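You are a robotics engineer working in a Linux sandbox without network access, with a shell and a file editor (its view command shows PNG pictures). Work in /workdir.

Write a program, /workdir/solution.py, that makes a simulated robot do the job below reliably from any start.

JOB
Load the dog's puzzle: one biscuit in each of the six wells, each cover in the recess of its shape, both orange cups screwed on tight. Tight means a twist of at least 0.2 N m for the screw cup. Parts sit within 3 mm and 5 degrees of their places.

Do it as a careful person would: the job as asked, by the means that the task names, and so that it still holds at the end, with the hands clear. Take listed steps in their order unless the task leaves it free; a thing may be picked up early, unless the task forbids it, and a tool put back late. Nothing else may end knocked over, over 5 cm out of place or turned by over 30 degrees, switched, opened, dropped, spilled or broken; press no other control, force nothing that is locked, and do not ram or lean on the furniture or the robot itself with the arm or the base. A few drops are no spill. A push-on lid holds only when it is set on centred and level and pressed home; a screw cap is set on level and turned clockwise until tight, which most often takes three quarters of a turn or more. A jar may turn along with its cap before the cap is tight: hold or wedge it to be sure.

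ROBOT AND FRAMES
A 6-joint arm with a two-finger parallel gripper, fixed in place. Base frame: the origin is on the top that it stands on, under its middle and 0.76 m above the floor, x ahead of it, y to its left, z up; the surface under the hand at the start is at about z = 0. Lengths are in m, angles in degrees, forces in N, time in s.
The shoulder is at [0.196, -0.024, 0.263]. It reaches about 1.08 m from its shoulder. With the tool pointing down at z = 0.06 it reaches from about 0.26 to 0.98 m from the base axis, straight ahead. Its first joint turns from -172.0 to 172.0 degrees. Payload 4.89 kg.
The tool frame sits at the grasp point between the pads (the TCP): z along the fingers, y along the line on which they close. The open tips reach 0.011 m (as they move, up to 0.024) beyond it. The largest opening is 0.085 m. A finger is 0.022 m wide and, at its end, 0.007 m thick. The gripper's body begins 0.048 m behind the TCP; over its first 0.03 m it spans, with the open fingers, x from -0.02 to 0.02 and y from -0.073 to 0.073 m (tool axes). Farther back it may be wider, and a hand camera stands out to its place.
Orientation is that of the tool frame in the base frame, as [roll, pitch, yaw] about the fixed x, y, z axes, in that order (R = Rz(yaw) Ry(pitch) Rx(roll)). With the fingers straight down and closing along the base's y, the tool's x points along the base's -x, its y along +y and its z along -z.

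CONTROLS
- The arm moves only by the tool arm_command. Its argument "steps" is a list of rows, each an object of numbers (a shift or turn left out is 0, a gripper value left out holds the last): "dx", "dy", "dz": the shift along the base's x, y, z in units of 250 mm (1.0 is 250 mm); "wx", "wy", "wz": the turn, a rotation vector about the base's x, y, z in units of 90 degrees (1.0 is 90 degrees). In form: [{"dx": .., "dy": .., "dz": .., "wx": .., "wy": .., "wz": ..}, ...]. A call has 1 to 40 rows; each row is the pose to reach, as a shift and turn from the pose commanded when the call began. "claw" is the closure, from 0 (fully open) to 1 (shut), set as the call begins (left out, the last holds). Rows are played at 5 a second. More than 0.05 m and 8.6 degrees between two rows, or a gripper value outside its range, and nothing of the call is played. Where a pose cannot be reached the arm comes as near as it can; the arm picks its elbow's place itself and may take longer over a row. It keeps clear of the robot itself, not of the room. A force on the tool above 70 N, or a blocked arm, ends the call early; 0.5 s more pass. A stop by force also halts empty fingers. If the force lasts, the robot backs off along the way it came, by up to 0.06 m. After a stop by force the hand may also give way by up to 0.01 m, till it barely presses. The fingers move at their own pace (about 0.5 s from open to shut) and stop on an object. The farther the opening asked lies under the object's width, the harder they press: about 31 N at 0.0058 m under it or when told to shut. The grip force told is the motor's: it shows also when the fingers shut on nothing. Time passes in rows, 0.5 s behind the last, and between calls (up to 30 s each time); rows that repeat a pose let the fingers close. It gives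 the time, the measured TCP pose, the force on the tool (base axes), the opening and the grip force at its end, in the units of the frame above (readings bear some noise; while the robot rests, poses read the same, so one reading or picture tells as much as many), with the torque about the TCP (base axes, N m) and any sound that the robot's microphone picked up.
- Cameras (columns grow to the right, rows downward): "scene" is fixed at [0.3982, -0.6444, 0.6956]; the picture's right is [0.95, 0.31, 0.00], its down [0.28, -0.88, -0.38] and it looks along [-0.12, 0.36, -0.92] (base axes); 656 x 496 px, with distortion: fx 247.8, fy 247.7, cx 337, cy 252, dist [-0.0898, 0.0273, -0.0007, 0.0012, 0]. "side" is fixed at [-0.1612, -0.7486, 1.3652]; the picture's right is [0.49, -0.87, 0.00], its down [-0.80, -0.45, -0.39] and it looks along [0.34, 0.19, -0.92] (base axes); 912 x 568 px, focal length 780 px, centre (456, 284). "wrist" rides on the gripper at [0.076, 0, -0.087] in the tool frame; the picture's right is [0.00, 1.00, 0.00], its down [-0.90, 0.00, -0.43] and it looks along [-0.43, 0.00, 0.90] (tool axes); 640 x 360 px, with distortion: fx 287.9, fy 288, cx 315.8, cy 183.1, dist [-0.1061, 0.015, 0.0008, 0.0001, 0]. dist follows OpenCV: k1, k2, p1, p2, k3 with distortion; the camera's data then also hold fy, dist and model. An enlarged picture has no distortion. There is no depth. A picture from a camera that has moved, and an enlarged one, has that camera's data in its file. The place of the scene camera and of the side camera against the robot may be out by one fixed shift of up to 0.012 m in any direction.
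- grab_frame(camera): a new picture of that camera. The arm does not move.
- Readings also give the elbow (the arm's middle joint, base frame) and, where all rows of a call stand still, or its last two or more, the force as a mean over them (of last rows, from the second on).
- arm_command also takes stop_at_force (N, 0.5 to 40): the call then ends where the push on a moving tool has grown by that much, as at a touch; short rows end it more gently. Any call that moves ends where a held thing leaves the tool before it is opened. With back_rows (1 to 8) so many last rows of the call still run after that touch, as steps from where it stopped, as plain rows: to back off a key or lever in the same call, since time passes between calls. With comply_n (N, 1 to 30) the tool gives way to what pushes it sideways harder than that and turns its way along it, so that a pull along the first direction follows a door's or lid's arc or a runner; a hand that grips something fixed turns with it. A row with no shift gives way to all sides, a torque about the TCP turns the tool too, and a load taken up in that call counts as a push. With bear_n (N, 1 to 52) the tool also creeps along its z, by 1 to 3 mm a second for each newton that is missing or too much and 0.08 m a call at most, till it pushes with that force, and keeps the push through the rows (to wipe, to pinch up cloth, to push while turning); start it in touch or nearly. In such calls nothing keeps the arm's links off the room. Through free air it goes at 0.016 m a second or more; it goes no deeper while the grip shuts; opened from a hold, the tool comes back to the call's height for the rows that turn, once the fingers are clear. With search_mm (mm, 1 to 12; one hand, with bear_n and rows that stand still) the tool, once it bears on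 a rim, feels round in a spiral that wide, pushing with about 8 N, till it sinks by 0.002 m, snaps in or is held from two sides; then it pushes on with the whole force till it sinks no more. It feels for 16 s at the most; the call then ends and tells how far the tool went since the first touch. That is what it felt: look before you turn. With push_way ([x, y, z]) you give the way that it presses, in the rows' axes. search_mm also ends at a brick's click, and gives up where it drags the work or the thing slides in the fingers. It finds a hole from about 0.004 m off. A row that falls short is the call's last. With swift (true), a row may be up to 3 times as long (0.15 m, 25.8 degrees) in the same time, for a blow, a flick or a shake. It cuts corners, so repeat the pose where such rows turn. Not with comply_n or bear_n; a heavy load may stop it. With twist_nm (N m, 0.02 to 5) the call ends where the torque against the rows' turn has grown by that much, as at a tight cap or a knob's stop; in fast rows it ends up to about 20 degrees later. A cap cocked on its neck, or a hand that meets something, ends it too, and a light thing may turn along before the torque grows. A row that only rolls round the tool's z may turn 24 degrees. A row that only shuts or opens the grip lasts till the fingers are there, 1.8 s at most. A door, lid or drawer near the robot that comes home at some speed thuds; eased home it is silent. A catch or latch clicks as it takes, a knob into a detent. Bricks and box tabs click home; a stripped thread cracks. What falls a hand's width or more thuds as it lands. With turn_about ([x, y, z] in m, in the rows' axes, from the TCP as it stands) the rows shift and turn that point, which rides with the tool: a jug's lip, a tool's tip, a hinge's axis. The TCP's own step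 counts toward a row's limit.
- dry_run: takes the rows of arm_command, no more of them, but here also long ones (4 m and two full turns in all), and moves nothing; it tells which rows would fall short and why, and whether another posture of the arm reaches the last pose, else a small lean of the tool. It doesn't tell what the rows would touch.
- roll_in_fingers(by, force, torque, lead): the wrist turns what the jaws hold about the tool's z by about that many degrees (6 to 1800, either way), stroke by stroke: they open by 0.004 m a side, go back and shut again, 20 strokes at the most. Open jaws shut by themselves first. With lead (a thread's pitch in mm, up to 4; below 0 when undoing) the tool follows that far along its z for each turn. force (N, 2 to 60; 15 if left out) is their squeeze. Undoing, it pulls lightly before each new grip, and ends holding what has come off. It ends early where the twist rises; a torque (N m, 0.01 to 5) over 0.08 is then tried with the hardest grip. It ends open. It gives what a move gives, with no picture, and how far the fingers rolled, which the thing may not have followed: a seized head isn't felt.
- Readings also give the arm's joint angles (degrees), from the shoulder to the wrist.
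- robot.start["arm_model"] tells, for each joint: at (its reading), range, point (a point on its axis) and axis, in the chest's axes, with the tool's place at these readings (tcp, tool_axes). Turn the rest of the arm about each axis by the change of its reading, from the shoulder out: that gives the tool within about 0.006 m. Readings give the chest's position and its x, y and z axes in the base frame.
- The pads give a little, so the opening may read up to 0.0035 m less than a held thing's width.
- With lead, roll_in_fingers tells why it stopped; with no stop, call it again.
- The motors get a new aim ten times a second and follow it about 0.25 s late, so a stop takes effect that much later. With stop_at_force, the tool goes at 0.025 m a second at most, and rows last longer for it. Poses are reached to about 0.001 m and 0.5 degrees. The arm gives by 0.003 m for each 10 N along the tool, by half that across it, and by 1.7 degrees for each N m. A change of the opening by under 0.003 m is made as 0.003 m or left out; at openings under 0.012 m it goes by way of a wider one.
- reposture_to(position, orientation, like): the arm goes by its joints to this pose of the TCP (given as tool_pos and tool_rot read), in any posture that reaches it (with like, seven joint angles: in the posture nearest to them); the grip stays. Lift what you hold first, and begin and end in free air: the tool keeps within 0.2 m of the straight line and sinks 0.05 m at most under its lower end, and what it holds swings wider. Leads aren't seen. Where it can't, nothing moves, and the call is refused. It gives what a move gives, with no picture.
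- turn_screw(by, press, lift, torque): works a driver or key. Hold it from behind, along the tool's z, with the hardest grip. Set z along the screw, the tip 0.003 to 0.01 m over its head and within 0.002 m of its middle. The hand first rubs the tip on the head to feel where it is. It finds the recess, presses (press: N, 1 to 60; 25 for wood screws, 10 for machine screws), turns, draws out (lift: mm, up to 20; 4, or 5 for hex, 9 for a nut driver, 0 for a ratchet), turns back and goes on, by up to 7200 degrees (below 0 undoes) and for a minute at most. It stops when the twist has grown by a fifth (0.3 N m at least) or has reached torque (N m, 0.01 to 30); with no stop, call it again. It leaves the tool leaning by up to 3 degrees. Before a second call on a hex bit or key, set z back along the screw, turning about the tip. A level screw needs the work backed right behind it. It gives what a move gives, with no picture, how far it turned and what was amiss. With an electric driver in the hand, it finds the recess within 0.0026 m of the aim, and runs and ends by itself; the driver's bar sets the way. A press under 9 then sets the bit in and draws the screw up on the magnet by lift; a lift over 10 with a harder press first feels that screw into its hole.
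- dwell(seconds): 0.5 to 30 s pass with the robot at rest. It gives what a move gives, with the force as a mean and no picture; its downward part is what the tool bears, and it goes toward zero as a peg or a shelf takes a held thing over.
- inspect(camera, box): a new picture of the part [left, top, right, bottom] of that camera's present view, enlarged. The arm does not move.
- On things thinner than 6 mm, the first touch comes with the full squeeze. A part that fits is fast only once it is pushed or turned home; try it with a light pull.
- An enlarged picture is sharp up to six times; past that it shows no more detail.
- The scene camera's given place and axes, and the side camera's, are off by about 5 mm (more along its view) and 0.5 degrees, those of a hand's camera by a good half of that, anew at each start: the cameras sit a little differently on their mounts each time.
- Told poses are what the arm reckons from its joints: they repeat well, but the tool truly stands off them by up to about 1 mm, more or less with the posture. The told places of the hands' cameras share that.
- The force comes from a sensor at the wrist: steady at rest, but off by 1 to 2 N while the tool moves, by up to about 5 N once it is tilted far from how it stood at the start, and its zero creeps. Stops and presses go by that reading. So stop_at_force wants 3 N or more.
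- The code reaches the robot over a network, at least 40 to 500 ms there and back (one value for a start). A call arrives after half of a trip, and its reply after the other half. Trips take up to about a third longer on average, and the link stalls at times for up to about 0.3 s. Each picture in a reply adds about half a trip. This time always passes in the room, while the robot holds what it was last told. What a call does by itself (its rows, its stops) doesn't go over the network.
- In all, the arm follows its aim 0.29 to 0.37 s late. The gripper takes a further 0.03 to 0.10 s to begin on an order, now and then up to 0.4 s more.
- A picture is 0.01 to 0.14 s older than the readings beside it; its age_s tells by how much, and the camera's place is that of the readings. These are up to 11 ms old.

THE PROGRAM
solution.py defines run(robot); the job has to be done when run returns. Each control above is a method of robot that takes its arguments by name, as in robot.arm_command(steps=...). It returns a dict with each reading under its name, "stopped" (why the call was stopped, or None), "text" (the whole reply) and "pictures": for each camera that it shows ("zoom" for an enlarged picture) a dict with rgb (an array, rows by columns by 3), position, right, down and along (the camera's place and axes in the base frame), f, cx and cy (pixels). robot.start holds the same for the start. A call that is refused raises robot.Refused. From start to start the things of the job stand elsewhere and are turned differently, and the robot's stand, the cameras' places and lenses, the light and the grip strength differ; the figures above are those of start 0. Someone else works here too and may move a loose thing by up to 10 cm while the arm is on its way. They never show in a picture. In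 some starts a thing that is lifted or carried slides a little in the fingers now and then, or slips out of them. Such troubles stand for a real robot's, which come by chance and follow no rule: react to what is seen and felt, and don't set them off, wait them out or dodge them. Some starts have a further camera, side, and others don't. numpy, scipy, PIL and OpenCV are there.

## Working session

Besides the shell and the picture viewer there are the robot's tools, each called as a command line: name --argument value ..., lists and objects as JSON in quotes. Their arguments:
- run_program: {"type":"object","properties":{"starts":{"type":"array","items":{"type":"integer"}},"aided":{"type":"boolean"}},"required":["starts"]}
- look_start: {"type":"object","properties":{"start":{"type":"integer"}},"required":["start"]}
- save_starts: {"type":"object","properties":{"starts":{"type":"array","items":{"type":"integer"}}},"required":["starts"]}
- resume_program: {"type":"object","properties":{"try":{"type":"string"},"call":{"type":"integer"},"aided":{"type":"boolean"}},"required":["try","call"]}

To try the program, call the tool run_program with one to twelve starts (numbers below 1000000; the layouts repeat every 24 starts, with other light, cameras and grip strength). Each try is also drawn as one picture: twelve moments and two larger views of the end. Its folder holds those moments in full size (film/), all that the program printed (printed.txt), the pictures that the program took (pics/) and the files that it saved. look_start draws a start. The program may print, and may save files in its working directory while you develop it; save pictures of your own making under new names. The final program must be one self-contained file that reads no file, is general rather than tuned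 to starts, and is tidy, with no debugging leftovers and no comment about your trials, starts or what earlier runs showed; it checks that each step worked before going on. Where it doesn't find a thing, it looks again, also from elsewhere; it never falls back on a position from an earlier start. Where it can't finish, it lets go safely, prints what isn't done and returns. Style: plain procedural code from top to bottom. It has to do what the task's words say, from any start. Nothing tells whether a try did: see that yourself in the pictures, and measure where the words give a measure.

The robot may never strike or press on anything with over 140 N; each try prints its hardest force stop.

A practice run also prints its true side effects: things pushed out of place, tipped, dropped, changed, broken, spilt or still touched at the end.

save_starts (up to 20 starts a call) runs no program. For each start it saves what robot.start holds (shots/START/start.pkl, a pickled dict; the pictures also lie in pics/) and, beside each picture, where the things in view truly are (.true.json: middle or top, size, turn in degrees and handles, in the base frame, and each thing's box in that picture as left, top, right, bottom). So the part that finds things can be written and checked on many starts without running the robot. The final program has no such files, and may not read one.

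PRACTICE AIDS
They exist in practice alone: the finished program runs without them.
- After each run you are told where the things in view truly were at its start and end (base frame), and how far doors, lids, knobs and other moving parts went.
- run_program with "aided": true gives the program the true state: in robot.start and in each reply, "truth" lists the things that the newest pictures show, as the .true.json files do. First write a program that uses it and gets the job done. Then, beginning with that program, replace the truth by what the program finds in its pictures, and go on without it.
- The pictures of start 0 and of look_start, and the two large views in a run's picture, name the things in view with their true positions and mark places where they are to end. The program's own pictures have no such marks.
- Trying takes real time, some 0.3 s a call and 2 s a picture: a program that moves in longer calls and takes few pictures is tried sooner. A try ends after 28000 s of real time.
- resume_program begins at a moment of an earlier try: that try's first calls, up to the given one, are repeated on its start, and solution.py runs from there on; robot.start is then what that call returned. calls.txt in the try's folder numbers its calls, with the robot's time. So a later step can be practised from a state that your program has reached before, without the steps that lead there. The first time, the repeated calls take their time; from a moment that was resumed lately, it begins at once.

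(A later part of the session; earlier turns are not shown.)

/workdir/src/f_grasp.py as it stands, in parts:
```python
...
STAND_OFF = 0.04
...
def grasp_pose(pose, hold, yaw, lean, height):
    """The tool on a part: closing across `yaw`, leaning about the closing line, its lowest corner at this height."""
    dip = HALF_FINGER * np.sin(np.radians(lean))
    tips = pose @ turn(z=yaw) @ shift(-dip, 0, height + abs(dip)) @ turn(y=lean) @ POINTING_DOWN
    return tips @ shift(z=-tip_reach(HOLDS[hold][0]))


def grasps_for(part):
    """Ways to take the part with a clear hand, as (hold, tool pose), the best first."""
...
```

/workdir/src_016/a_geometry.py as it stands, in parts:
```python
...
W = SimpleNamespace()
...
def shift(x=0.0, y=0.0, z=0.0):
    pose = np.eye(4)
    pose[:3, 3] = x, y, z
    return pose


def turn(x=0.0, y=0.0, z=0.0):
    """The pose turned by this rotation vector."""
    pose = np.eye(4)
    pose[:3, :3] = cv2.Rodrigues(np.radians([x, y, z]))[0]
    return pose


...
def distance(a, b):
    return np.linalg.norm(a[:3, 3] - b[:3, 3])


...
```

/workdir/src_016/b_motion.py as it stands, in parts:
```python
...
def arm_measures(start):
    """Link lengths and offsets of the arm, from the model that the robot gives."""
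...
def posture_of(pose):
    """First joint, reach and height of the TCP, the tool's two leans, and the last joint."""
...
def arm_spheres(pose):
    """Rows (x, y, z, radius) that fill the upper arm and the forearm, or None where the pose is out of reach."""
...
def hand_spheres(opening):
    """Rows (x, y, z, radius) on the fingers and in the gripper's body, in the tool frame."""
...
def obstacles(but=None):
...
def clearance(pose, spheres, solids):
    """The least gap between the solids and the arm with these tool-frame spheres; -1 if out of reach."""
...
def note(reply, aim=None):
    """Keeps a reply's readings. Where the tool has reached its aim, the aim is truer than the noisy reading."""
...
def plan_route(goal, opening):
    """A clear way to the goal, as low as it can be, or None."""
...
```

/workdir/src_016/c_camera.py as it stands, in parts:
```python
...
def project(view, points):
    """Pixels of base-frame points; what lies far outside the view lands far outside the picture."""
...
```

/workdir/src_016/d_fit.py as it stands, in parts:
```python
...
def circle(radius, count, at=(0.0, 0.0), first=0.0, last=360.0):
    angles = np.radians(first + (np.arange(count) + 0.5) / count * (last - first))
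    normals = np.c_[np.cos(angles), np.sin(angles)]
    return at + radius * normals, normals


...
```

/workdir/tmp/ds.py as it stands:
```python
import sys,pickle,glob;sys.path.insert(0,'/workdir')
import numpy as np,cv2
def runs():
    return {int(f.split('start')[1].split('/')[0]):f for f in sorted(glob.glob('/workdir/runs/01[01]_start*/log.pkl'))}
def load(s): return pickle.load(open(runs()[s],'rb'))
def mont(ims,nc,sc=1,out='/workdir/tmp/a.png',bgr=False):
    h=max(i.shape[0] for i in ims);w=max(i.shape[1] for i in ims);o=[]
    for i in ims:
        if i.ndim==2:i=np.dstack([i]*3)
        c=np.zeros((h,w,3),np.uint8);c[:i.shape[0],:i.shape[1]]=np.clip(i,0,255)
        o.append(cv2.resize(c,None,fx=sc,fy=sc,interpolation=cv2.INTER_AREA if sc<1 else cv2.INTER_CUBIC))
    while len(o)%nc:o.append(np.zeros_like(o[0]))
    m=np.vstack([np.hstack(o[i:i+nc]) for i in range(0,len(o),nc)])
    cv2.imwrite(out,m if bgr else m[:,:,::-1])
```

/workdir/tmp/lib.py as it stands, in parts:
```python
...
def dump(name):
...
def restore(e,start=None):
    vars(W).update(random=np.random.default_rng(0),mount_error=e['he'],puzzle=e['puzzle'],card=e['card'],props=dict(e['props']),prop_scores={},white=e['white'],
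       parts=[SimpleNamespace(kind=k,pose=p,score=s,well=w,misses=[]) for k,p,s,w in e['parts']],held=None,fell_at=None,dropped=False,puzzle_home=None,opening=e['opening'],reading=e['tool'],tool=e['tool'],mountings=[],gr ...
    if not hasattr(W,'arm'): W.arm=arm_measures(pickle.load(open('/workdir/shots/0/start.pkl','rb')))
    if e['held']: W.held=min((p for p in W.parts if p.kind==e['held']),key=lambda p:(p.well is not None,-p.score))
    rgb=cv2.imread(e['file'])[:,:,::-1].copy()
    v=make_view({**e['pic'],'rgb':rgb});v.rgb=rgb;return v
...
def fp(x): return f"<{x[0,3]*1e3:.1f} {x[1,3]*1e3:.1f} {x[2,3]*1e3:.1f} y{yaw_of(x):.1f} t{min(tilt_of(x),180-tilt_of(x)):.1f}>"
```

```bash
cd /workdir; sed -n 1,75p runs/017_start95/log.txt | cut -c1-230
```

```text
 [0s #0] find_scene
  search puzzle sketch (v3,v5,v7,v9) (<505.7 -450.9 0.0 y3.4 t0.0>,0.4907)
  search puzzle (v3,v5,v7,v9) (<509.4 -449.2 0.0 y4.4 t0.0>,0.1343)
  search puzzle (v3,v5,v7,v9) (<509.3 -449.8 0.0 y-176.0 t0.0>,0.429)
  refine puzzle (<506.8 -448.6 0.0 y-176.2 t0.0>,0.707)
  search card (v3,v5,v7,v9) (<426.0 -175.2 0.0 y-7.0 t0.0>,0.2171)
  search puzzle sketch (v12,v14,v16,v18) (<505.6 -457.1 0.0 y3.6 t0.0>,0.4715)
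  search puzzle (v12,v14,v16,v18) (<509.0 -450.3 0.0 y5.8 t0.0>,0.08951)
  search puzzle (v12,v14,v16,v18) (<508.6 -452.6 0.0 y-176.0 t0.0>,0.2997)
  refine puzzle (<505.3 -459.4 0.0 y-175.7 t0.0>,0.9179)
  search card (v12,v14,v16,v18) (<439.1 -182.6 0.0 y-5.1 t0.0>,0.4247)
  refine card (<438.6 -182.5 0.0 y-5.1 t0.0>,0.5123)
 [39s #18] make_room
  [39s #18] survey [ 834. -489.    0.] 0.36
   look_at True [ -42.5    0.9    0.3  -14.8    2.6 -159.9]
    refine large board (<822.4 -353.2 0.0 y0.2 t0.0>,0.5714)
   note_parts cup(721,-475 0.82) rou(824,-403 0.78) squ(922,-403 0.76) pen(730,-351 0.68)
   -> survey True
   dry: would fall short: row 16, 17, 18, 19, 20 (row 16: joint 6 at its end (1 is at the shoulder); short by 0.01 m and 171.0 degrees; an
   dry: would fall short: row 16, 17, 18, 19 (row 16: joint 6 at its end (1 is at the shoulder); short by 0.01 m and 154.0 degrees; anothe
   dry: would fall short: row 16, 17 (row 16: joint 6 at its end (1 is at the shoulder); short by 0.013 m and 162.0 degrees; another postu
   dry: would fall short: row 17, 18 (row 17: joint 6 at its end (1 is at the shoulder); short by 0.011 m and 168.0 degrees; another postu
   dry: would fall short: row 16, 17, 18, 19 (row 16: joint 6 at its end (1 is at the shoulder); short by 0.013 m and 161.0 degrees; anoth
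   dry: would fall short: row 17, 18 (row 17: joint 6 at its end (1 is at the shoulder); short by 0.009 m and 164.0 degrees; another postu
   dry: would fall short: row 16, 17 (row 16: joint 6 at its end (1 is at the shoulder); short by 0.015 m and 167.0 degrees; another postu
   dry: would fall short: row 17, 18 (row 17: joint 6 at its end (1 is at the shoulder); short by 0.01 m and 158.0 degrees; another postur
  look_at False [ -42.7    0.8    0.3  -14.7    3.  -159.9]
   dry: would fall short: row 16, 17 (row 16: joint 6 at its end (1 is at the shoulder); short by 0.015 m and 167.0 degrees; another postu
   dry: would fall short: row 16, 17, 18, 19 (row 16: joint 6 at its end (1 is at the shoulder); short by 0.013 m and 161.0 degrees; anoth
  look_at True [-54.7   0.3   0.4   9.6  11.6 -10. ]
  search card (v34) (<440.9 -182.8 0.0 y-4.8 t0.0>,0.2901)
  refine card (<438.1 -181.9 0.0 y-5.2 t0.0>,0.3871)
  [60s #34] slide_card <503.2 -183.8 0.0 y-5.2 t0.0>
   look_at True [-53.3   0.5   0.4  30.9  13.9  48.4]
   look_at True [-50.2   0.4   0.4   8.7  12.3  54.4]
   search card (v37,v40) (<438.8 -179.9 0.0 y-5.2 t0.0>,0.4355)
   refine card (<439.6 -179.6 0.0 y-5.2 t0.0>,0.5448)
   feel_to False goal <453.2 -29.9 262.5 y174.8 t29.5> at <453.2 -29.9 262.5 y174.8 t29.5> F [0.3, 0.5, -0.6]
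   set_opening 0.0000 -> 0.0029 20.2N
   feel_to True goal <516.8 -34.1 262.5 y174.8 t29.5> at <457.9 -30.2 263.1 y174.8 t29.5> F [0.4, 1.7, 0.3]
   set_opening 0.0350 -> 0.0347 0.1N
   look_at True [-52.5   0.5   0.4  30.8  14.   48.7]
   look_at True [-49.3   0.4   0.4   8.6  12.4  54.8]
   search card (v50,v53) (<442.0 -179.0 0.0 y-5.3 t0.0>,0.4269)
   refine card (<443.1 -178.8 0.0 y-5.1 t0.0>,0.5522)
   feel_to False goal <456.4 -29.1 262.5 y174.9 t29.5> at <456.4 -29.1 262.5 y174.9 t29.5> F [0.5, 0.7, -0.7]
   set_opening 0.0000 -> 0.0032 20.8N
   feel_to False goal <516.5 -34.1 262.5 y174.9 t29.5> at <516.5 -34.1 262.5 y174.9 t29.5> F [-0.8, 1.3, -0.2]
   set_opening 0.0350 -> 0.0347 0.0N
   look_at True [-47.9   0.5   0.4  30.1  15.6  51.5]
   look_at True [-70.5   0.3   0.4  18.5  28.5  28.4]
   search card (v63,v66) (<504.2 -182.9 0.0 y-4.7 t0.0>,0.4312)
   refine card (<505.0 -182.6 0.0 y-4.6 t0.0>,0.5333)
 [125s #66] calibrate_camera
  look_at True [ -58.6    0.6    0.3    0.    -0.  -132.7]
  look_at True [ -55.6    0.6    0.1    0.    -0.  -129.7]
   dry: would fall short: row 14, 15, 16, 17, 18 (row 14: joint 6 at its end (1 is at the shoulder); short by 0.003 m and 133.0 degrees; a
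   dry: would fall short: row 13, 14, 15 (row 13: joint 6 at its end (1 is at the shoulder); short by 0.004 m and 137.0 degrees; another p
   dry: would fall short: row 15, 16, 17 (row 15: joint 6 at its end (1 is at the shoulder); short by 0.004 m and 137.0 degrees; another p
   dry: would fall short: row 15, 16, 17, 18, 19 (row 15: joint 6 at its end (1 is at the shoulder); short by 0.003 m and 133.0 degrees; a
   dry: would fall short: row 15, 16, 17, 18, 19 (row 15: joint 6 at its end (1 is at the shoulder); short by 0.003 m and 128.0 degrees; a
   dry: would fall short: row 16, 17, 18, 19, 20 (row 16: joint 6 at its end (1 is at the shoulder); short by 0.003 m and 129.0 degrees; a
   dry: would fall short: row 15, 16, 17 (row 15: joint 6 at its end (1 is at the shoulder); short by 0.003 m and 133.0 degrees; another p
   dry: would fall short: row 15, 16, 17, 18, 19 (row 15: joint 6 at its end (1 is at the shoulder); short by 0.003 m and 131.0 degrees; a
  look_at False [ -55.6    0.6    0.1    0.    -0.  -129.6]
  look_at True [-57.3   0.7   0.1   0.   -0.  -11.5]
  refine puzzle (<503.6 -460.0 0.0 y-175.8 t0.0>,0.9697)
  refine puzzle (<503.6 -460.0 0.0 y-175.8 t0.0>,0.9697)
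 [142s #83] survey [ 832.5 -486.7    0. ] 0.36
  look_at True [-41.9   0.9   0.3 -14.8   2.5 170.7]
  note_parts cup(717,-473 0.81) hex(924,-297 0.80) rou(824,-402 0.78) squ(924,-402 0.76) pen(730,-350 0.75)
  -> survey True
 [149s #86] survey [ 174.7 -433.3    0. ] 0.36
  look_at True [-98.8   0.4   0.3 -13.8   5.9 157.1]
   refine small board (<213.7 -349.8 0.0 y0.3 t0.0>,0.5455)
```

```bash
cd /workdir; grep -n -B9 'FAILED' runs/017_start95/log.txt | cut -c1-260 | sed -n '1,22p;150,185p'
```

```text
206-    dry: would fall short: row 15 (row 15: the arm would meet the robot's body; short by 0.018 m and 0.0 degrees; no clear posture reaches 
207-    dry: would fall short: row 15 (row 15: the arm would meet the robot's body; short by 0.029 m and 0.0 degrees; no clear posture reaches 
208-    dry: would fall short: row 22 (row 22: the arm would meet the robot's body; short by 0.033 m and 0.0 degrees; no clear posture reaches 
209-    dry: would fall short: row 23 (row 23: the arm would meet the robot's body; short by 0.018 m and 0.0 degrees; no clear posture reaches 
210-    dry: would fall short: row 22 (row 22: the arm would meet the robot's body; short by 0.029 m and 0.0 degrees; no clear posture reaches 
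211-    dry: would fall short: row 15 (row 15: the arm would meet the robot's body; short by 0.031 m and 0.0 degrees; no clear posture reaches 
212-    dry: would fall short: row 22 (row 22: the arm would meet the robot's body; short by 0.031 m and 0.0 degrees; no clear posture reaches 
213-    dry: would fall short: row 15 (row 15: the arm would meet the robot's body; short by 0.03 m and 0.0 degrees; no clear posture reaches t
214-    dry: would fall short: row 22 (row 22: the arm would meet the robot's body; short by 0.03 m and 0.0 degrees; no clear posture reaches t
215:    FAILED approach there is no clear way to take the biscuit
--
274-    dry: would fall short: row 22 (row 22: the arm would meet the robot's body; short by 0.033 m and 0.0 degrees; no clear posture reaches 
275-    dry: would fall short: row 15 (row 15: the arm would meet the robot's body; short by 0.017 m and 0.0 degrees; no clear posture reaches 
276-    dry: would fall short: row 15 (row 15: the arm would meet the robot's body; short by 0.029 m and 0.0 degrees; no clear posture reaches 
277-    dry: would fall short: row 23 (row 23: the arm would meet the robot's body; short by 0.019 m and 0.0 degrees; no clear posture reaches 
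278-    dry: would fall short: row 22 (row 22: the arm would meet the robot's body; short by 0.029 m and 0.0 degrees; no clear posture reaches 
279-    dry: would fall short: row 15 (row 15: the arm would meet the robot's body; short by 0.031 m and 0.0 degrees; no clear posture reaches 
280-    dry: would fall short: row 22 (row 22: the arm would meet the robot's body; short by 0.031 m and 0.0 degrees; no clear posture reaches 
281-    dry: would fall short: row 15 (row 15: the arm would meet the robot's body; short by 0.03 m and 0.0 degrees; no clear posture reaches t
282-    dry: would fall short: row 22 (row 22: the arm would meet the robot's body; short by 0.03 m and 0.0 degrees; no clear posture reaches t
283:    FAILED approach there is no clear way to take the biscuit
--
615-    dry: would fall short: row 25 (row 25: the arm would meet the robot's body; short by 0.008 m and 0.0 degrees; no clear posture reaches 
616-    dry: would fall short: row 23 (row 23: the arm would meet the robot's body; short by 0.023 m and 0.0 degrees; no clear posture reaches 
617-    dry: would fall short: row 22 (row 22: the arm would meet the robot's body; short by 0.03 m and 0.0 degrees; no clear posture reaches t
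618:    FAILED approach there is no clear way to take the biscuit
--
633-    dry: would fall short: row 22 (row 22: the arm would meet the robot's body; short by 0.029 m and 0.0 degrees; no clear posture reaches 
634-    dry: would fall short: row 22 (row 22: the arm would meet the robot's body; short by 0.031 m and 0.0 degrees; no clear posture reaches 
635-    dry: would fall short: row 25 (row 25: the arm would meet the robot's body; short by 0.005 m and 0.0 degrees; no clear posture reaches 
636-    dry: would fall short: row 23 (row 23: the arm would meet the robot's body; short by 0.019 m and 0.0 degrees; no clear posture reaches 
637-    dry: would fall short: row 22 (row 22: the arm would meet the robot's body; short by 0.027 m and 0.0 degrees; no clear posture reaches 
638-    dry: would fall short: row 22 (row 22: the arm would meet the robot's body; short by 0.03 m and 0.0 degrees; no clear posture reaches t
639-    dry: would fall short: row 25 (row 25: the arm would meet the robot's body; short by 0.005 m and 0.0 degrees; no clear posture reaches 
640-    dry: would fall short: row 23 (row 23: the arm would meet the robot's body; short by 0.019 m and 0.0 degrees; no clear posture reaches 
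641-    dry: would fall short: row 22 (row 22: the arm would meet the robot's body; short by 0.028 m and 0.0 degrees; no clear posture reaches 
642:    FAILED approach there is no clear way to take the biscuit
--
657-    dry: would fall short: row 22 (row 22: the arm would meet the robot's body; short by 0.029 m and 0.0 degrees; no clear posture reaches 
658-    dry: would fall short: row 22 (row 22: the arm would meet the robot's body; short by 0.031 m and 0.0 degrees; no clear posture reaches 
659-    dry: would fall short: row 25 (row 25: the arm would meet the robot's body; short by 0.005 m and 0.0 degrees; no clear posture reaches 
660-    dry: would fall short: row 23 (row 23: the arm would meet the robot's body; short by 0.017 m and 0.0 degrees; no clear posture reaches 
661-    dry: would fall short: row 22 (row 22: the arm would meet the robot's body; short by 0.027 m and 0.0 degrees; no clear posture reaches 
662-    dry: would fall short: row 22 (row 22: the arm would meet the robot's body; short by 0.03 m and 0.0 degrees; no clear posture reaches t
663-    dry: would fall short: row 25 (row 25: the arm would meet the robot's body; short by 0.005 m and 0.0 degrees; no clear posture reaches 
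664-    dry: would fall short: row 23 (row 23: the arm would meet the robot's body; short by 0.017 m and 0.0 degrees; no clear posture reaches 
665-    dry: would fall short: row 22 (row 22: the arm would meet the robot's body; short by 0.029 m and 0.0 degrees; no clear posture reaches 
666:    FAILED approach there is no clear way to take the biscuit
--
669-   [468s #475] survey [ 923.9 -401.5   10. ] 0.2
670-    look_at True [ -26.6    0.9    0.1  -15.8  -14.4 -123.7]
671-    note_parts rou(825,-402 0.78) squ(924,-401 0.75) cup(717,-473 0.81) hex(924,-297 0.80) pen(730,-350 0.75) bis(95,-279 0.78)
672-    -> survey True
673-    search square (v480) (<924.0 -400.9 10.2 y-0.0 t0.5>,0.7297)
674-    refine square (<924.1 -401.1 9.7 y0.4 t0.3>,0.8095)
675-    search square (v480) (<924.2 -400.9 10.0 y0.0 t0.0>,0.7263)
676-    refine square (<924.2 -401.0 10.0 y0.4 t0.0>,0.8065)
677-   measure_part True
```

```bash
cd /workdir; sed -n '190,204p;677,684p' runs/017_start95/log.txt | cut -c1-230; grep -n 'look_at\|approach\|load_biscuit\|fit_cover' runs/017_start95/log.txt | sed -n '14,60p' | cut -c1-130
```

```text
   refine sunk biscuit (<506.9 -505.1 8.8 y-172.1 t0.0>,0.7353)
  holds_biscuit far neck True
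 [283s #165] load_biscuit near neck
  [283s #165] take biscuit
   [283s #165] survey [  94.7 -279.2   10. ] 0.2
    look_at True [-102.7    0.3    0.1   14.1   -5.   -19.2]
    note_parts bis(97,-280 0.78) cup(717,-473 0.81) hex(924,-297 0.80) rou(824,-402 0.78) squ(924,-402 0.76) pen(730,-350 0.75) bis(76,-416 0.63) bis(189,-458 0.56) bis(369,-528 0.31)
    -> survey True
    search biscuit (v169) (<96.6 -279.6 9.2 y71.7 t9.4>,0.7443)
    refine biscuit (<94.9 -278.4 9.9 y71.7 t1.1>,0.8235)
    search biscuit (v169) (<95.0 -278.6 10.0 y71.6 t0.0>,0.7783)
    refine biscuit (<95.0 -278.6 10.0 y71.7 t0.0>,0.8235)
   measure_part True
    dry: would fall short: row 15 (row 15: the arm would meet the robot's body; short by 0.03 m and 0.0 degrees; no clear posture reaches t
    dry: would fall short: row 22 (row 22: the arm would meet the robot's body; short by 0.03 m and 0.0 degrees; no clear posture reaches t
   measure_part True
    FAILED approach there is no clear way to take the square
 [484s #480] fit_cover square
  [484s #480] take square
   [484s #480] survey [ 924.2 -401.    10. ] 0.2
    look_at True [ -26.6    0.9    0.1  -15.8  -14.4 -123.7]
    note_parts rou(824,-402 0.78) squ(924,-402 0.75) hex(924,-297 0.58) cup(717,-473 0.81) pen(730,-350 0.75) bis(95,-279 0.78)
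    -> survey True
70:  look_at True [-41.9   0.9   0.3 -14.8   2.5 170.7]
74:  look_at True [-98.8   0.4   0.3 -13.8   5.9 157.1]
78: [162s #90] load_biscuit square
81:    look_at True [-82.3   0.3   0.1 -13.4   6.8 153.7]
89:   approach (ends,<292.9 -334.3 37.6 y-58.7 t0.0>) [-74.3   0.4   0.    0.   -0.  164.3]
95:   approach (ends,<292.9 -334.5 37.6 y-58.7 t0.0>) [-74.3   0.4   0.    0.   -0.  164.3]
110:   look_at True [-55.6   0.7   0.1 -14.7   3.2 167.9]
116: [200s #115] load_biscuit round
119:    look_at True [-100.     0.3    0.1    9.6   11.6   49.9]
127:   approach (ends,<231.6 -307.9 37.6 y-27.6 t0.0>) [-83.2   0.3   0.    0.    0.  124.4]
133:   approach (ends,<231.5 -308.0 37.6 y-27.6 t0.0>) [-83.2   0.3   0.    0.    0.  124.4]
148:   look_at True [-51.8   0.6   0.1 -14.6   3.6 166.5]
154: [241s #140] load_biscuit far neck
157:    look_at True [-86.9   0.3   0.1  14.3  -4.7 -17.9]
165:   approach (ends,<173.9 -286.5 37.6 y61.7 t0.0>) [-94.1   0.3   0.    0.   -0.   24.2]
171:   approach (ends,<173.9 -286.6 37.6 y61.7 t0.0>) [-94.1   0.3   0.    0.    0.   24.2]
186:   look_at True [-58.3   0.7   0.1  14.8  -2.5  -9.5]
192: [283s #165] load_biscuit near neck
195:    look_at True [-102.7    0.3    0.1   14.1   -5.   -19.2]
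215:    FAILED approach there is no clear way to take the biscuit
216: [290s #181] load_biscuit near neck
219:    look_at True [-102.5    0.5    0.1   14.5   -3.8  -14.2]
227:   look_at True [-105.3    0.4    0.1    0.    -0.   -17.9]
233:   approach (ends,<72.3 -413.8 33.0 y161.2 t8.5>) [-104.4    0.4    0.     7.2   -4.6  -85. ]
239:   approach (ends,<74.0 -414.2 32.6 y162.3 t14.7>) [-100.     0.4    0.     9.1  -11.5  -80.5]
254:   look_at True [-45.2   0.6   0.1  -0.5 -15.  -92. ]
260: [333s #209] load_biscuit pentagon
263:    look_at True [-102.7    0.3    0.1   14.1   -5.   -19.2]
283:    FAILED approach there is no clear way to take the biscuit
284: [340s #225] load_biscuit pentagon
287:    look_at True [-86.7   0.5   0.1  14.6  -3.4 -12.7]
295:   look_at True [-93.2   0.4   0.1 -14.2   4.9 -18.6]
301:   approach (ends,<190.9 -466.7 31.7 y60.5 t25.8>) [-90.2   0.5   0.   25.8  -0.4  26.9]
307:   approach (ends,<191.6 -466.1 33.3 y62.4 t19.0>) [-88.5   0.5   0.   18.7  -3.4  28.1]
322:   look_at True [-65.3   0.7   0.1  14.8  -2.7 -10.1]
328: [383s #253] load_biscuit hexagon
331:    look_at True [-102.7    0.3    0.1   14.1   -5.   -19.2]
351:    FAILED approach there is no clear way to take the biscuit
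352: [389s #269] load_biscuit hexagon
355:    look_at True [-70.3   0.7   0.1  14.8  -2.7 -10.3]
364:    look_at True [-102.7    0.3    0.1   14.1   -5.   -19.2]
378:    FAILED approach there is no clear way to take the biscuit
379: [405s #283] load_biscuit hexagon
382:    look_at True [-102.7    0.3    0.1   14.1   -5.   -19.2]
402:    FAILED approach there is no clear way to take the biscuit
403: [410s #299] load_biscuit hexagon
406:    look_at True [-102.7    0.3    0.1   14.1   -5.   -19.2]
```

```bash
cd /workdir/tmp; cat > t24.py <<'E'
from lib import *
D=dump('017_start95')
e=[e for e in D if e['n']==480][0]; v=restore(e)
print({k:fp(x) for k,x in W.props.items()},fp(W.card))
p=SimpleNamespace(kind='square',pose=shift(.9242,-.401,.01),score=1,well=None,misses=[])
W.parts=[q for q in W.parts if distance(q.pose,p.pose)>0.015]
print([(q.kind,fp(q.pose),q.score) for q in W.parts])
g=grasps_for(p); print(len(g))
for h,pose in g: 
    so=pose@shift(z=-STAND_OFF)
    print(h,posture_of(pose),posture_of(so),plan_route(so,0.036) is not None)
print(W.arm)
for lean in range(-42,43,6):
    pose=grasp_pose(p.pose,'knob',-24,lean,.013); print(lean,posture_of(pose),clearance(pose,hand_spheres(.036),obstacles()),clearance(pose@shift(z=-STAND_OFF),hand_spheres(.036),obstacles()))
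e=[e for e in D if e['n']==169][0]; v=restore(e)
p=SimpleNamespace(kind='biscuit',pose=shift(.095,-.2786,.01)@turn(z=71.7),score=1,well=None,misses=[])
W.parts=[q for q in W.parts if distance(q.pose,p.pose)>0.015]
g=grasps_for(p); print(len(g))
for h,pose in g: print(h,posture_of(pose),clearance(pose@shift(z=-STAND_OFF),hand_spheres(.053),obstacles()))
E
python t24.py
```

```text
{'large board': '<822.4 -353.2 0.0 y0.2 t0.0>', 'small board': '<213.7 -349.8 0.0 y0.3 t0.0>'} <505.0 -182.6 0.0 y-4.6 t0.0>
[('biscuit', '<594.9 -497.6 8.5 y-112.3 t0.0>', 1.0), ('biscuit', '<589.2 -408.6 8.5 y-81.9 t0.0>', 1.0), ('biscuit', '<507.2 -504.9 8.5 y-172.8 t0.0>', 1.0), ('biscuit', '<503.4 -413.6 8.5 y-56.4 t0.0>', 1.0), ('biscuit', '<419.7 -510.6 8.5 y1.1 t0.0>', 1.0), ('round', '<824.8 -401.5 10.1 y111.7 t0.7>', np.float64(0.7803852106045108)), ('cup', '<717.2 -472.8 0.2 y1.2 t15.0>', np.float64(0.8115546152300183)), ('hexagon', '<924.2 -297.1 10.0 y-0.8 t1.6>', np.float64(0.7978603444943934)), ('pentagon', '<730.0 -349.8 10.0 y130.1 t0.0>', np.float64(0.7541554499777128)), ('biscuit', '<94.9 -278.8 10.0 y71.7 t0.0>', np.float64(0.7797095175628765))]
0
namespace(axis=array([ 0.06, -0.  ,  0.26]), shoulder_side=np.float64(0.13797454000000003), wrist_side=np.float64(0.13399694999999998), tool=np.float64(0.24201161999999998), upper=np.float64(0.4250085341928675), fore=np.float64(0.3920086449385332), wrist=np.float64(0.10004957249467934))
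-42 [-34.95   0.93   0.05 -41.48   7.3   -8.18] -0.0031385171311098057 0.012353721658280683
-36 [-34.66   0.93   0.05 -35.53   6.24  -8.66] -0.0014973807829171768 0.013814077273012973
-30 [-34.37   0.93   0.05 -29.59   5.16  -9.  ] -0.0020163906489780257 0.012934341474423785
-24 [-34.07   0.94   0.05 -23.67   4.08  -9.22] -0.005054541864772841 0.00937068817459851
-18 [-33.78   0.94   0.05 -17.75   3.01  -9.31] -0.011320987308987627 0.002422981024298545
-12 [-33.5    0.94   0.05 -11.84   1.97  -9.3 ] -0.014832344438448228 -0.009731403478588594
-6 [-33.23   0.94   0.05  -5.92   0.96  -9.18] -1.0 -1.0
0 [-32.97   0.94   0.05   0.    -0.    -8.97] -1.0 -1.0
6 [-32.72   0.95   0.05   5.93  -0.91  -8.68] -1.0 -1.0
12 [-32.49   0.95   0.05  11.87  -1.76  -8.31] -1.0 -1.0
18 [-32.28   0.95   0.05  17.82  -2.55  -7.88] -1.0 -1.0
24 [-32.08   0.95   0.05  23.79  -3.28  -7.39] -1.0 -1.0
30 [-31.9    0.95   0.05  29.76  -3.94  -6.86] -1.0 -1.0
36 [-31.74   0.95   0.05  35.75  -4.54  -6.28] -1.0 -1.0
42 [-31.6    0.96   0.05  41.75  -5.08  -5.66] -1.0 -1.0
12
ends [-90.18   0.28   0.04   7.88 -22.74 -70.29] 0.010377140110048196
ends [-90.18   0.28   0.04   7.88 -22.74 109.71] 0.010377140110048196
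ends [-96.33   0.27   0.04   3.4  -15.64 -77.57] 0.006298823972722963
ends [-84.98   0.28   0.04  13.9  -29.12 -63.05] 0.01420917979698055
ends [-90.18   0.28   0.04   7.88 -22.74 -70.29] 0.010377140110048196
ends [-96.33   0.27   0.04   3.4  -15.64 102.43] 0.006298823972722963
ends [-84.98   0.28   0.04  13.9  -29.12 116.95] 0.01420917979698055
ends [-90.18   0.28   0.04   7.88 -22.74 109.71] 0.010377140110048196
ends [-96.33   0.27   0.04   3.4  -15.64 -77.57] 0.006298823972722963
ends [-96.33   0.27   0.04   3.4  -15.64 102.43] 0.006298823972722963
ends [-96.33   0.27   0.04   3.4  -15.64 -77.57] 0.006298823972722963
ends [-96.33   0.27   0.04   3.4  -15.64 102.43] 0.006298823972722963
```

```bash
cd /workdir; for s in 76 88 85; do echo == $s; grep -n -B9 -A12 'FAILED' runs/017_start$s/log.txt | grep -v 'search\|dry:' | cut -c1-330; done
```

```text
== 76
117-   set_opening 0.0152 -> 0.0151 0.2N
118-   set_opening 0.0202 -> 0.02 0.1N
119-   set_opening 0.0138 -> 0.0139 0.8N
120-   set_opening 0.0188 -> 0.0191 0.0N
121-   set_opening 0.0124 -> 0.0128 1.5N
122-   set_opening 0.0174 -> 0.018 0.1N
123-   set_opening 0.0110 -> 0.0128 4.4N
124-  [201s #108] line_up fn
125-   !! #110 arm_command tool_pos: [0.193, -0.379, 0.0961] moment: [-0.19, -0.19, -0.02] opening: 0.0139 grasp_force: 0.1 stopped in row 12: the held thing left the tool; the commanded pose is now the measured one
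126:   FAILED line_up the biscuit slipped out of the fingers
127- [204s #110] load_biscuit round
128-   look_at True [-40.4   0.7   0.1  14.8  -2.7 -10.2]
129-    refine puzzle (<510.1 -355.3 -0.2 y-179.1 t0.0>,0.871)
130-    refine puzzle (<510.1 -355.3 0.0 y-179.0 t0.0>,0.871)
131-  holds_biscuit round False
132-  [210s #114] take biscuit
133-   [210s #114] survey [ 187.7 -374.3    0. ] 0.28
134-    look_at True [-86.4   0.4   0.2  14.5  -3.9 -14.8]
135-    note_parts bis(182,-394 0.72) bis(142,-382 0.68) bis(316,-302 0.66) bis(252,-235 0.64) bis(311,-363 0.61) cup(702,-290 0.82) hex(927,-196 0.80) pen(766,-394 0.78) rou(825,-304 0.77) squ(926,-304 0.75)
136-    -> survey True
137-   [217s #117] survey [ 182.1 -394.1    0.4] 0.2
138-    look_at True [-87.6   0.4   0.1  14.5  -3.8 -14.3]
== 88
268-    refine biscuit (<99.7 -280.4 9.8 y127.5 t1.0>,0.9032)
270-    refine biscuit (<99.6 -280.5 10.0 y127.5 t0.0>,0.9032)
271-   measure_part True
272-   approach (waist,<101.8 -283.4 38.4 y127.5 t16.0>) [-99.    0.3   0.   11.2 -11.5 -45.4]
273-   feel_to False goal <101.8 -283.4 38.4 y127.5 t16.0> at <101.8 -283.4 38.4 y127.5 t16.0> F [0.2, -0.1, -0.1]
274-   set_opening 0.0180 -> 0.0207 6.4N
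275-  [335s #211] line_up fn
276-   !! #213 arm_command tool_pos: [0.2718, -0.384, 0.0947] moment: [-0.05, 0.08, 0.04] opening: 0.0184 grasp_force: 0.0 stopped in row 13: the held thing left the tool; the commanded pose is now the measured one
277:   FAILED line_up the biscuit slipped out of the fingers
278- [338s #213] load_biscuit pentagon
279-   look_at True [-64.5   0.5   0.1  14.7  -3.3 -12.2]
280-    refine puzzle (<459.9 -358.1 0.2 y172.6 t0.0>,0.8788)
281-    refine puzzle (<459.9 -358.1 0.3 y172.6 t0.0>,0.8788)
282-  holds_biscuit pentagon False
283-  [341s #217] take biscuit
284-   [341s #217] survey [ 268.1 -382.6    0. ] 0.28
285-    look_at True [-75.6   0.5   0.2  14.6  -3.6 -13.7]
286-    note_parts bis(218,-368 0.72) cup(683,-353 0.82) cup(719,-439 0.82) rou(774,-351 0.80) hex(875,-246 0.80) pen(675,-247 0.78) squ(875,-351 0.73)
287-    -> survey True
288-   [344s #220] survey [ 217.6 -368.3   10. ] 0.2
289-    look_at True [-81.9   0.4   0.1  14.5  -3.9 -14.6]
== 85
188-   set_opening 0.0341 -> 0.0341 0.1N
189-   set_opening 0.0391 -> 0.0387 0.1N
190-   set_opening 0.0327 -> 0.0328 0.0N
191-   set_opening 0.0377 -> 0.038 0.0N
192-   set_opening 0.0313 -> 0.032 0.0N
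193-   set_opening 0.0363 -> 0.0369 0.0N
194-   set_opening 0.0299 -> 0.0299 0.1N
195-   set_opening 0.0349 -> 0.0348 0.1N
196-   set_opening 0.0530 -> 0.0528 0.0N
197:   FAILED take the fingers missed the biscuit
198- [275s #160] load_biscuit pentagon
199-  [275s #160] take biscuit
200-   [275s #160] survey [ 336.5 -396.4   10. ] 0.2
201-    look_at True [-57.5   0.5   0.1  -0.7 -15.  -92.5]
202-    note_parts bis(337,-394 0.73) hex(927,-299 0.79) rou(826,-404 0.76) cup(752,-496 0.75) bis(155,-317 0.71) squ(860,-230 0.46) bis(268,-462 0.32)
203-    -> survey True
205-    refine biscuit (<338.5 -394.7 10.9 y92.8 t1.7>,0.8235)
207-    refine biscuit (<338.3 -394.9 10.0 y92.8 t0.0>,0.8235)
208-   measure_part True
209-   approach (ends,<338.3 -394.9 37.6 y-177.2 t0.0>) [-70.9   0.5   0.    0.   -0.  -73.7]
```

```bash
cd /workdir; grep -n -B34 -A26 'FAILED' runs/017_start90/log.txt | grep -v 'search\|dry:\|refine' | cut -c1-520
```

```text
445-   check_grip grip <0.0 -0.5 26.3 y-150.5 t0.0> 0.058 TRUE screw cup d[-1.3 -0.1 -0.8] tilt 0 yaw 16.0 est <585.3 152.0 68.3 y45.7 t0.3>
448-   -> line_up <584.4 152.0 66.3 y-105.6 t0.0>
449-  feel_to True goal <584.4 152.0 66.3 y-105.6 t0.0> at <583.6 152.2 69.0 y-106.0 t0.2> F [-0.2, 0.2, 1.8]
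450-  set_opening 0.0760 -> 0.076 0.1N
451-  feel_to False goal <584.8 151.8 66.2 y-105.1 t0.0> at <584.8 151.8 66.2 y-105.1 t0.0> F [0.0, -1.0, 1.3]
452-  !! #318 roll_in_fingers tool_pos: [0.5824, 0.1523, 0.0647] mean force: [0.47, -0.11, 0.78] moment: [0.04, 0.06, 0.01] opening: 0.0716 grasp_force: 0.0 fingers rolled: 246.0 strokes: 4 stopped: the twist at the wrist rose to the torque asked for
453-  [539s #318] twist_tight
454-   set_opening 0.0000 -> 0.058 41.7N
455-   bear [0.582, 0.1523, 0.0651] -171.2 [0.08, 0.12, -0.04] [-2.21, -0.87, 9.04] 
456-   bear [0.582, 0.1522, 0.065] -174.2 [-0.02, 0.04, 0.04] [-3.33, -0.24, 10.38] 
457-   bear [0.582, 0.1522, 0.065] -177.3 [0.05, 0.08, 0.05] [-3.25, -0.57, 10.15] 
458-   bear [0.582, 0.1522, 0.0649] 179.7 [0.02, 0.15, 0.05] [-3.16, -0.16, 10.58] 
459-   bear [0.582, 0.1522, 0.0649] 177.0 [0.09, 0.06, 0.05] [-3.47, -0.43, 10.27] 
460-   bear [0.582, 0.1522, 0.0648] 173.9 [0.07, -0.02, 0.05] [-3.62, -0.56, 9.38] 
461-   bear [0.582, 0.1522, 0.0648] 171.0 [-0.07, 0.03, 0.06] [-3.19, 0.19, 10.24] 
462-   bear [0.582, 0.1522, 0.0647] 168.1 [0.09, 0.19, 0.05] [-2.64, -0.75, 10.15] 
463-   bear [0.582, 0.1522, 0.0647] 165.0 [-0.01, 0.03, 0.05] [-3.23, -0.16, 10.3] 
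464-   bear [0.582, 0.1522, 0.0647] 162.0 [0.03, 0.14, 0.06] [-2.42, -0.5, 9.72] 
465-   bear [0.582, 0.1522, 0.0646] 159.0 [-0.05, 0.15, 0.05] [-2.2, -0.03, 9.43] 
466-   bear [0.582, 0.1521, 0.0646] 155.9 [0.05, 0.02, 0.06] [-2.72, -0.31, 10.16] 
467-   bear [0.582, 0.1521, 0.0645] 152.9 [0.04, 0.09, 0.06] [-2.89, -0.58, 10.33] 
468-   bear [0.5819, 0.1521, 0.0645] 149.8 [0.06, 0.13, 0.06] [-2.15, -0.6, 9.8] 
469-   bear [0.5819, 0.1521, 0.0645] 146.8 [0.01, 0.04, 0.06] [-2.58, -0.25, 9.13] 
470-   bear [0.5819, 0.1521, 0.0644] 143.7 [0.05, -0.03, 0.07] [-3.25, -0.6, 9.77] 
471-   bear [0.5819, 0.1521, 0.0644] 140.7 [0.01, 0.06, 0.06] [-2.68, -0.49, 8.86] 
472-   set_opening 0.0760 -> 0.0769 0.0N
473-   -> twist_tight False
476-   feel_to True goal <583.2 152.2 77.4 y135.1 t0.0> at <581.7 151.6 86.2 y135.2 t0.4> F [0.5, 0.3, 1.7]
477-  top_over far neck 2.8
478:  FAILED screw_cup the cup is not screwed down tight
479- set_opening 0.0150 -> 0.0149 0.1N
480- [576s #344] screw_cup far neck
481-  look_at True [-9.5  0.5  0.1  6.6 13.5 63.5]
484-  feel_to False goal <583.3 152.1 62.6 y120.2 t0.0> at <583.3 152.1 62.6 y120.2 t0.0> F [0.1, 0.0, 1.7]
485-  !! #351 roll_in_fingers tool_pos: [0.5813, 0.1519, 0.0607] mean force: [0.87, 0.44, 1.3] moment: [-0.05, 0.13, 0.01] opening: 0.0725 grasp_force: 0.0 fingers rolled: 213.0 strokes: 4 stopped: the twist at the wrist rose to the torque asked for
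486-  [614s #351] twist_tight
487-   set_opening 0.0000 -> 0.0583 41.9N
488-   bear [0.5808, 0.1519, 0.0609] 116.7 [-0.11, 0.06, 0.02] [-2.19, 0.74, 8.64] 
489-   bear [0.5808, 0.1518, 0.0609] 114.0 [0.01, 0.09, 0.22] [-2.67, -0.19, 9.77] 
490-   bear [0.5808, 0.1519, 0.0607] 111.0 [0.04, 0.06, 0.28] [-3.13, -0.58, 10.6] 
491-   bear [0.5808, 0.1519, 0.0606] 108.2 [0.04, 0.22, 0.32] [-2.49, -0.6, 10.74] 
492-   bear [0.5808, 0.1519, 0.0606] 105.1 [-0.08, -0.15, 0.36] [-3.6, -0.33, 10.67] 
493-   set_opening 0.0760 -> 0.0763 0.1N
494-   -> twist_tight True
497-   feel_to True goal <582.1 152.0 77.8 y105.4 t0.0> at <580.3 151.5 83.2 y105.5 t0.6> F [0.1, -0.3, 2.5]
498-  top_over far neck -0.6
499- set_opening 0.0150 -> 0.0149 0.1N
500- [634s #365] screw_cup near neck
501-  [634s #365] take cup
502-   [634s #365] survey [826.1 373.4   0. ] 0.36
503-    look_at True [ 9.4  0.8  0.3  4.4 14.4 72.9]
504-    note_parts 
```

```bash
cd /workdir; sed -n '92,112p' runs/017_start76/log.txt | grep -v 'search\|dry:' | cut -c1-200; echo; sed -n '160,186p' runs/017_start85/log.txt | grep -v 'search\|dry:' | cut -c1-200; echo; for s in 98 76 82 85 86 88 95 90; do echo == $s; awk '/approach \(/{a=$0} /set_opening/{o=$0} /line_up fn/{if(a~/waist|ends/){print substr(a,1,110), o}}' runs/017_start$s/log.txt | sed 's/  */ /g' | grep -E 'waist|t[1-9][0-9]'; done
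```

```text
   refine sunk biscuit (<598.9 -399.1 8.8 y-86.1 t0.0>,0.8235)
  holds_biscuit square True
 [157s #86] load_biscuit round
  [157s #86] take biscuit
   [157s #86] survey [  42.4 -256.7    0. ] 0.2
    look_at True [-99.3   0.3   0.1  13.9 -16.2 -33.4]
    note_parts bis(43,-257 0.71) cup(702,-290 0.82) hex(927,-196 0.80) pen(766,-394 0.78) rou(825,-304 0.77) squ(926,-304 0.75) bis(251,-235 0.67) bis(317,-365 0.62) bis(319,-302 0.62) bis(162,-359 0.
    -> survey True
    refine biscuit (<42.6 -257.2 0.0 y115.2 t1.3>,0.8235)
    refine biscuit (<42.6 -257.0 0.0 y115.0 t0.0>,0.8235)
   measure_part True
   approach (waist,<45.6 -263.4 28.5 y115.0 t32.0>) [-104.6    0.3    0.    25.7  -19.7  -35.1]
    refine biscuit (<42.9 -257.4 0.6 y115.1 t2.0>,0.9032)
    refine biscuit (<42.7 -257.1 0.0 y115.0 t0.0>,0.9032)
   measure_part True
   approach (waist,<45.7 -263.5 28.5 y115.0 t32.0>) [-104.6    0.3    0.    25.7  -19.7  -35. ]
   feel_to False goal <45.7 -263.5 28.5 y115.0 t32.0> at <45.7 -263.5 28.5 y115.0 t32.0> F [-0.3, 0.1, 0.8]

   refine sunk biscuit (<539.9 -451.3 9.0 y142.6 t0.0>,0.7353)
  holds_biscuit near neck True
 [228s #133] load_biscuit pentagon
  [228s #133] take biscuit
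   [228s #133] survey [ 154.9 -318.    10. ] 0.2
    look_at True [-77.    0.3   0.1  -1.  -15.  -93.7]
    note_parts bis(156,-320 0.71) bis(268,-462 0.32) hex(927,-299 0.79) rou(826,-404 0.76) cup(752,-496 0.75) bis(336,-396 0.63) squ(860,-230 0.46)
    -> survey True
    refine biscuit (<155.4 -317.0 10.2 y148.7 t0.9>,0.8235)
    refine biscuit (<155.2 -317.1 10.0 y148.7 t0.0>,0.8235)
   measure_part True
   approach (ends,<155.2 -317.1 37.6 y-121.3 t0.0>) [ -97.1    0.3    0.     0.    -0.  -155.9]
    refine biscuit (<155.0 -317.0 9.3 y148.8 t0.1>,0.9032)
    refine biscuit (<155.0 -317.1 10.0 y148.8 t0.0>,0.9032)
   measure_part True
   approach (ends,<155.0 -317.1 37.6 y-121.2 t0.0>) [ -97.2    0.3    0.     0.     0.  -156. ]
   feel_to False goal <155.0 -317.1 37.6 y-121.2 t0.0> at <155.0 -317.1 37.6 y-121.2 t0.0> F [0.3, 0.1, -0.2]
   set_opening 0.0383 -> 0.0387 0.1N
   set_opening 0.0433 -> 0.0439 0.0N
   set_opening 0.0369 -> 0.0369 0.1N
   set_opening 0.0419 -> 0.0421 0.0N
   set_opening 0.0355 -> 0.0359 0.0N

== 98
 approach (waist,<1044.8 -237.6 28.5 y156.6 t32.0>) [-20.8 1. 0. -32. -1.3 2.2] set_opening 0.0110 -> 0.0129 6.0N
 approach (ends,<750.2 -338.2 32.9 y-168.5 t21.3>) [-30.1 0.8 0. 9.2 -19.3 -41.6] set_opening 0.0383 -> 0.0399 4.3N
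 approach (ends,<800.7 -228.7 30.8 y103.4 t23.6>) [-20.3 0.8 0. -8.4 -22.1 55.8] set_opening 0.0383 -> 0.0399 6.9N
== 76
 approach (waist,<45.7 -263.5 28.5 y115.0 t32.0>) [-104.6 0.3 0. 25.7 -19.7 -35. ] set_opening 0.0110 -> 0.0128 4.4N
 approach (waist,<184.7 -392.9 29.3 y120.0 t0.0>) [-91.4 0.4 0. 0. -0. -31.4] set_opening 0.0180 -> 0.02 4.6N
 approach (waist,<141.6 -383.6 33.6 y47.0 t8.0>) [-100.8 0.4 0. 6.8 4.3 31.9] set_opening 0.0124 -> 0.0128 8.4N
== 82
 approach (waist,<137.7 -272.9 40.6 y122.9 t8.0>) [-97.4 0.3 0. 6.1 -5.2 -40. ] set_opening 0.0166 -> 0.0175 3.0N
 approach (ends,<0.2 -390.6 27.1 y166.8 t24.0>) [-103.9 0.4 0. -0.3 -24. -90.7] set_opening 0.0383 -> 0.0399 5.6N
 approach (ends,<6.2 -321.0 27.0 y164.2 t32.0>) [-100.6 0.3 0. 3.2 -31.9 -83.9] set_opening 0.0383 -> 0.0399 5.9N
 approach (ends,<85.1 -451.1 28.9 y93.2 t33.9>) [-100.7 0.4 0. 33.4 -6. -11.5] set_opening 0.0383 -> 0.0403 6.5N
== 85
 approach (ends,<52.4 -318.4 27.1 y122.3 t24.0>) [-103. 0.3 0. 17.4 -16.8 -42.7] set_opening 0.0383 -> 0.04 4.2N
 approach (ends,<258.1 -465.4 35.5 y135.3 t23.4>) [-85.8 0.5 0. 22.4 7.1 -40.4] set_opening 0.0383 -> 0.04 4.3N
== 86
== 88
 approach (ends,<64.0 -386.4 37.0 y-124.7 t32.0>) [-102. 0.4 0. -30. -11.8 -160.5] set_opening 0.0383 -> 0.04 5.4N
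 approach (waist,<101.8 -283.4 38.4 y127.5 t16.0>) [-99. 0.3 0. 11.2 -11.5 -45.4] set_opening 0.0180 -> 0.0207 6.4N
== 95
 approach (ends,<74.0 -414.2 32.6 y162.3 t14.7>) [-100. 0.4 0. 9.1 -11.5 -80.5] set_opening 0.0383 -> 0.0403 3.9N
 approach (ends,<191.6 -466.1 33.3 y62.4 t19.0>) [-88.5 0.5 0. 18.7 -3.4 28.1] set_opening 0.0383 -> 0.04 3.1N
== 90
 approach (ends,<500.7 -160.8 33.2 y-141.2 t21.2>) [-38.4 0.4 0. 21. 3.2 -77.5] set_opening 0.0383 -> 0.0403 5.4N
 approach (ends,<298.0 -193.2 33.6 y-167.6 t17.2>) [-76.4 0.2 0. 12. 12.4 -91.4] set_opening 0.0383 -> 0.04 5.8N
 approach (ends,<246.4 -144.0 36.1 y112.1 t27.4>) [-89.5 0.1 0. 24.7 12.2 -20.9] set_opening 0.0383 -> 0.04 5.1N
```

```bash
cd /workdir/tmp; cat > t25.py <<'E'
from lib import *
ims=[]
for s in (0,10):
    st=pickle.load(open(f'/workdir/shots/{s}/start.pkl','rb'))
    W.arm=arm_measures(st); W.held=None; note(st)
    cam='side' if 'side' in st['pictures'] else 'scene'
    p=st['pictures'][cam]; c=shift(*p['position']); c[:3,:3]=np.array([p['right'],p['down'],p['along']]).T
    v=SimpleNamespace(camera=c,dist=p.get('dist',np.zeros(5)),focal=np.array([p['f'],p.get('fy',p['f'])]),centre=np.array([p['cx'],p['cy']]))
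    im=p['rgb'].copy()
    up,fo=arm_spheres(W.tool)
    for x in up[4::2]:
        d=(x[:3]-c[:3,3])@c[:3,2]; q=project(v,x[:3])
        cv2.circle(im,tuple(map(int,q)),int(p['f']*x[3]/d),(255,0,0),1); cv2.circle(im,tuple(map(int,q)),int(p['f']*.05/d),(0,255,0),1)
    ims.append(cv2.resize(im,(912,568)))
mont(ims,2,0.9)
E
python t25.py
```

```text
(no output)
```

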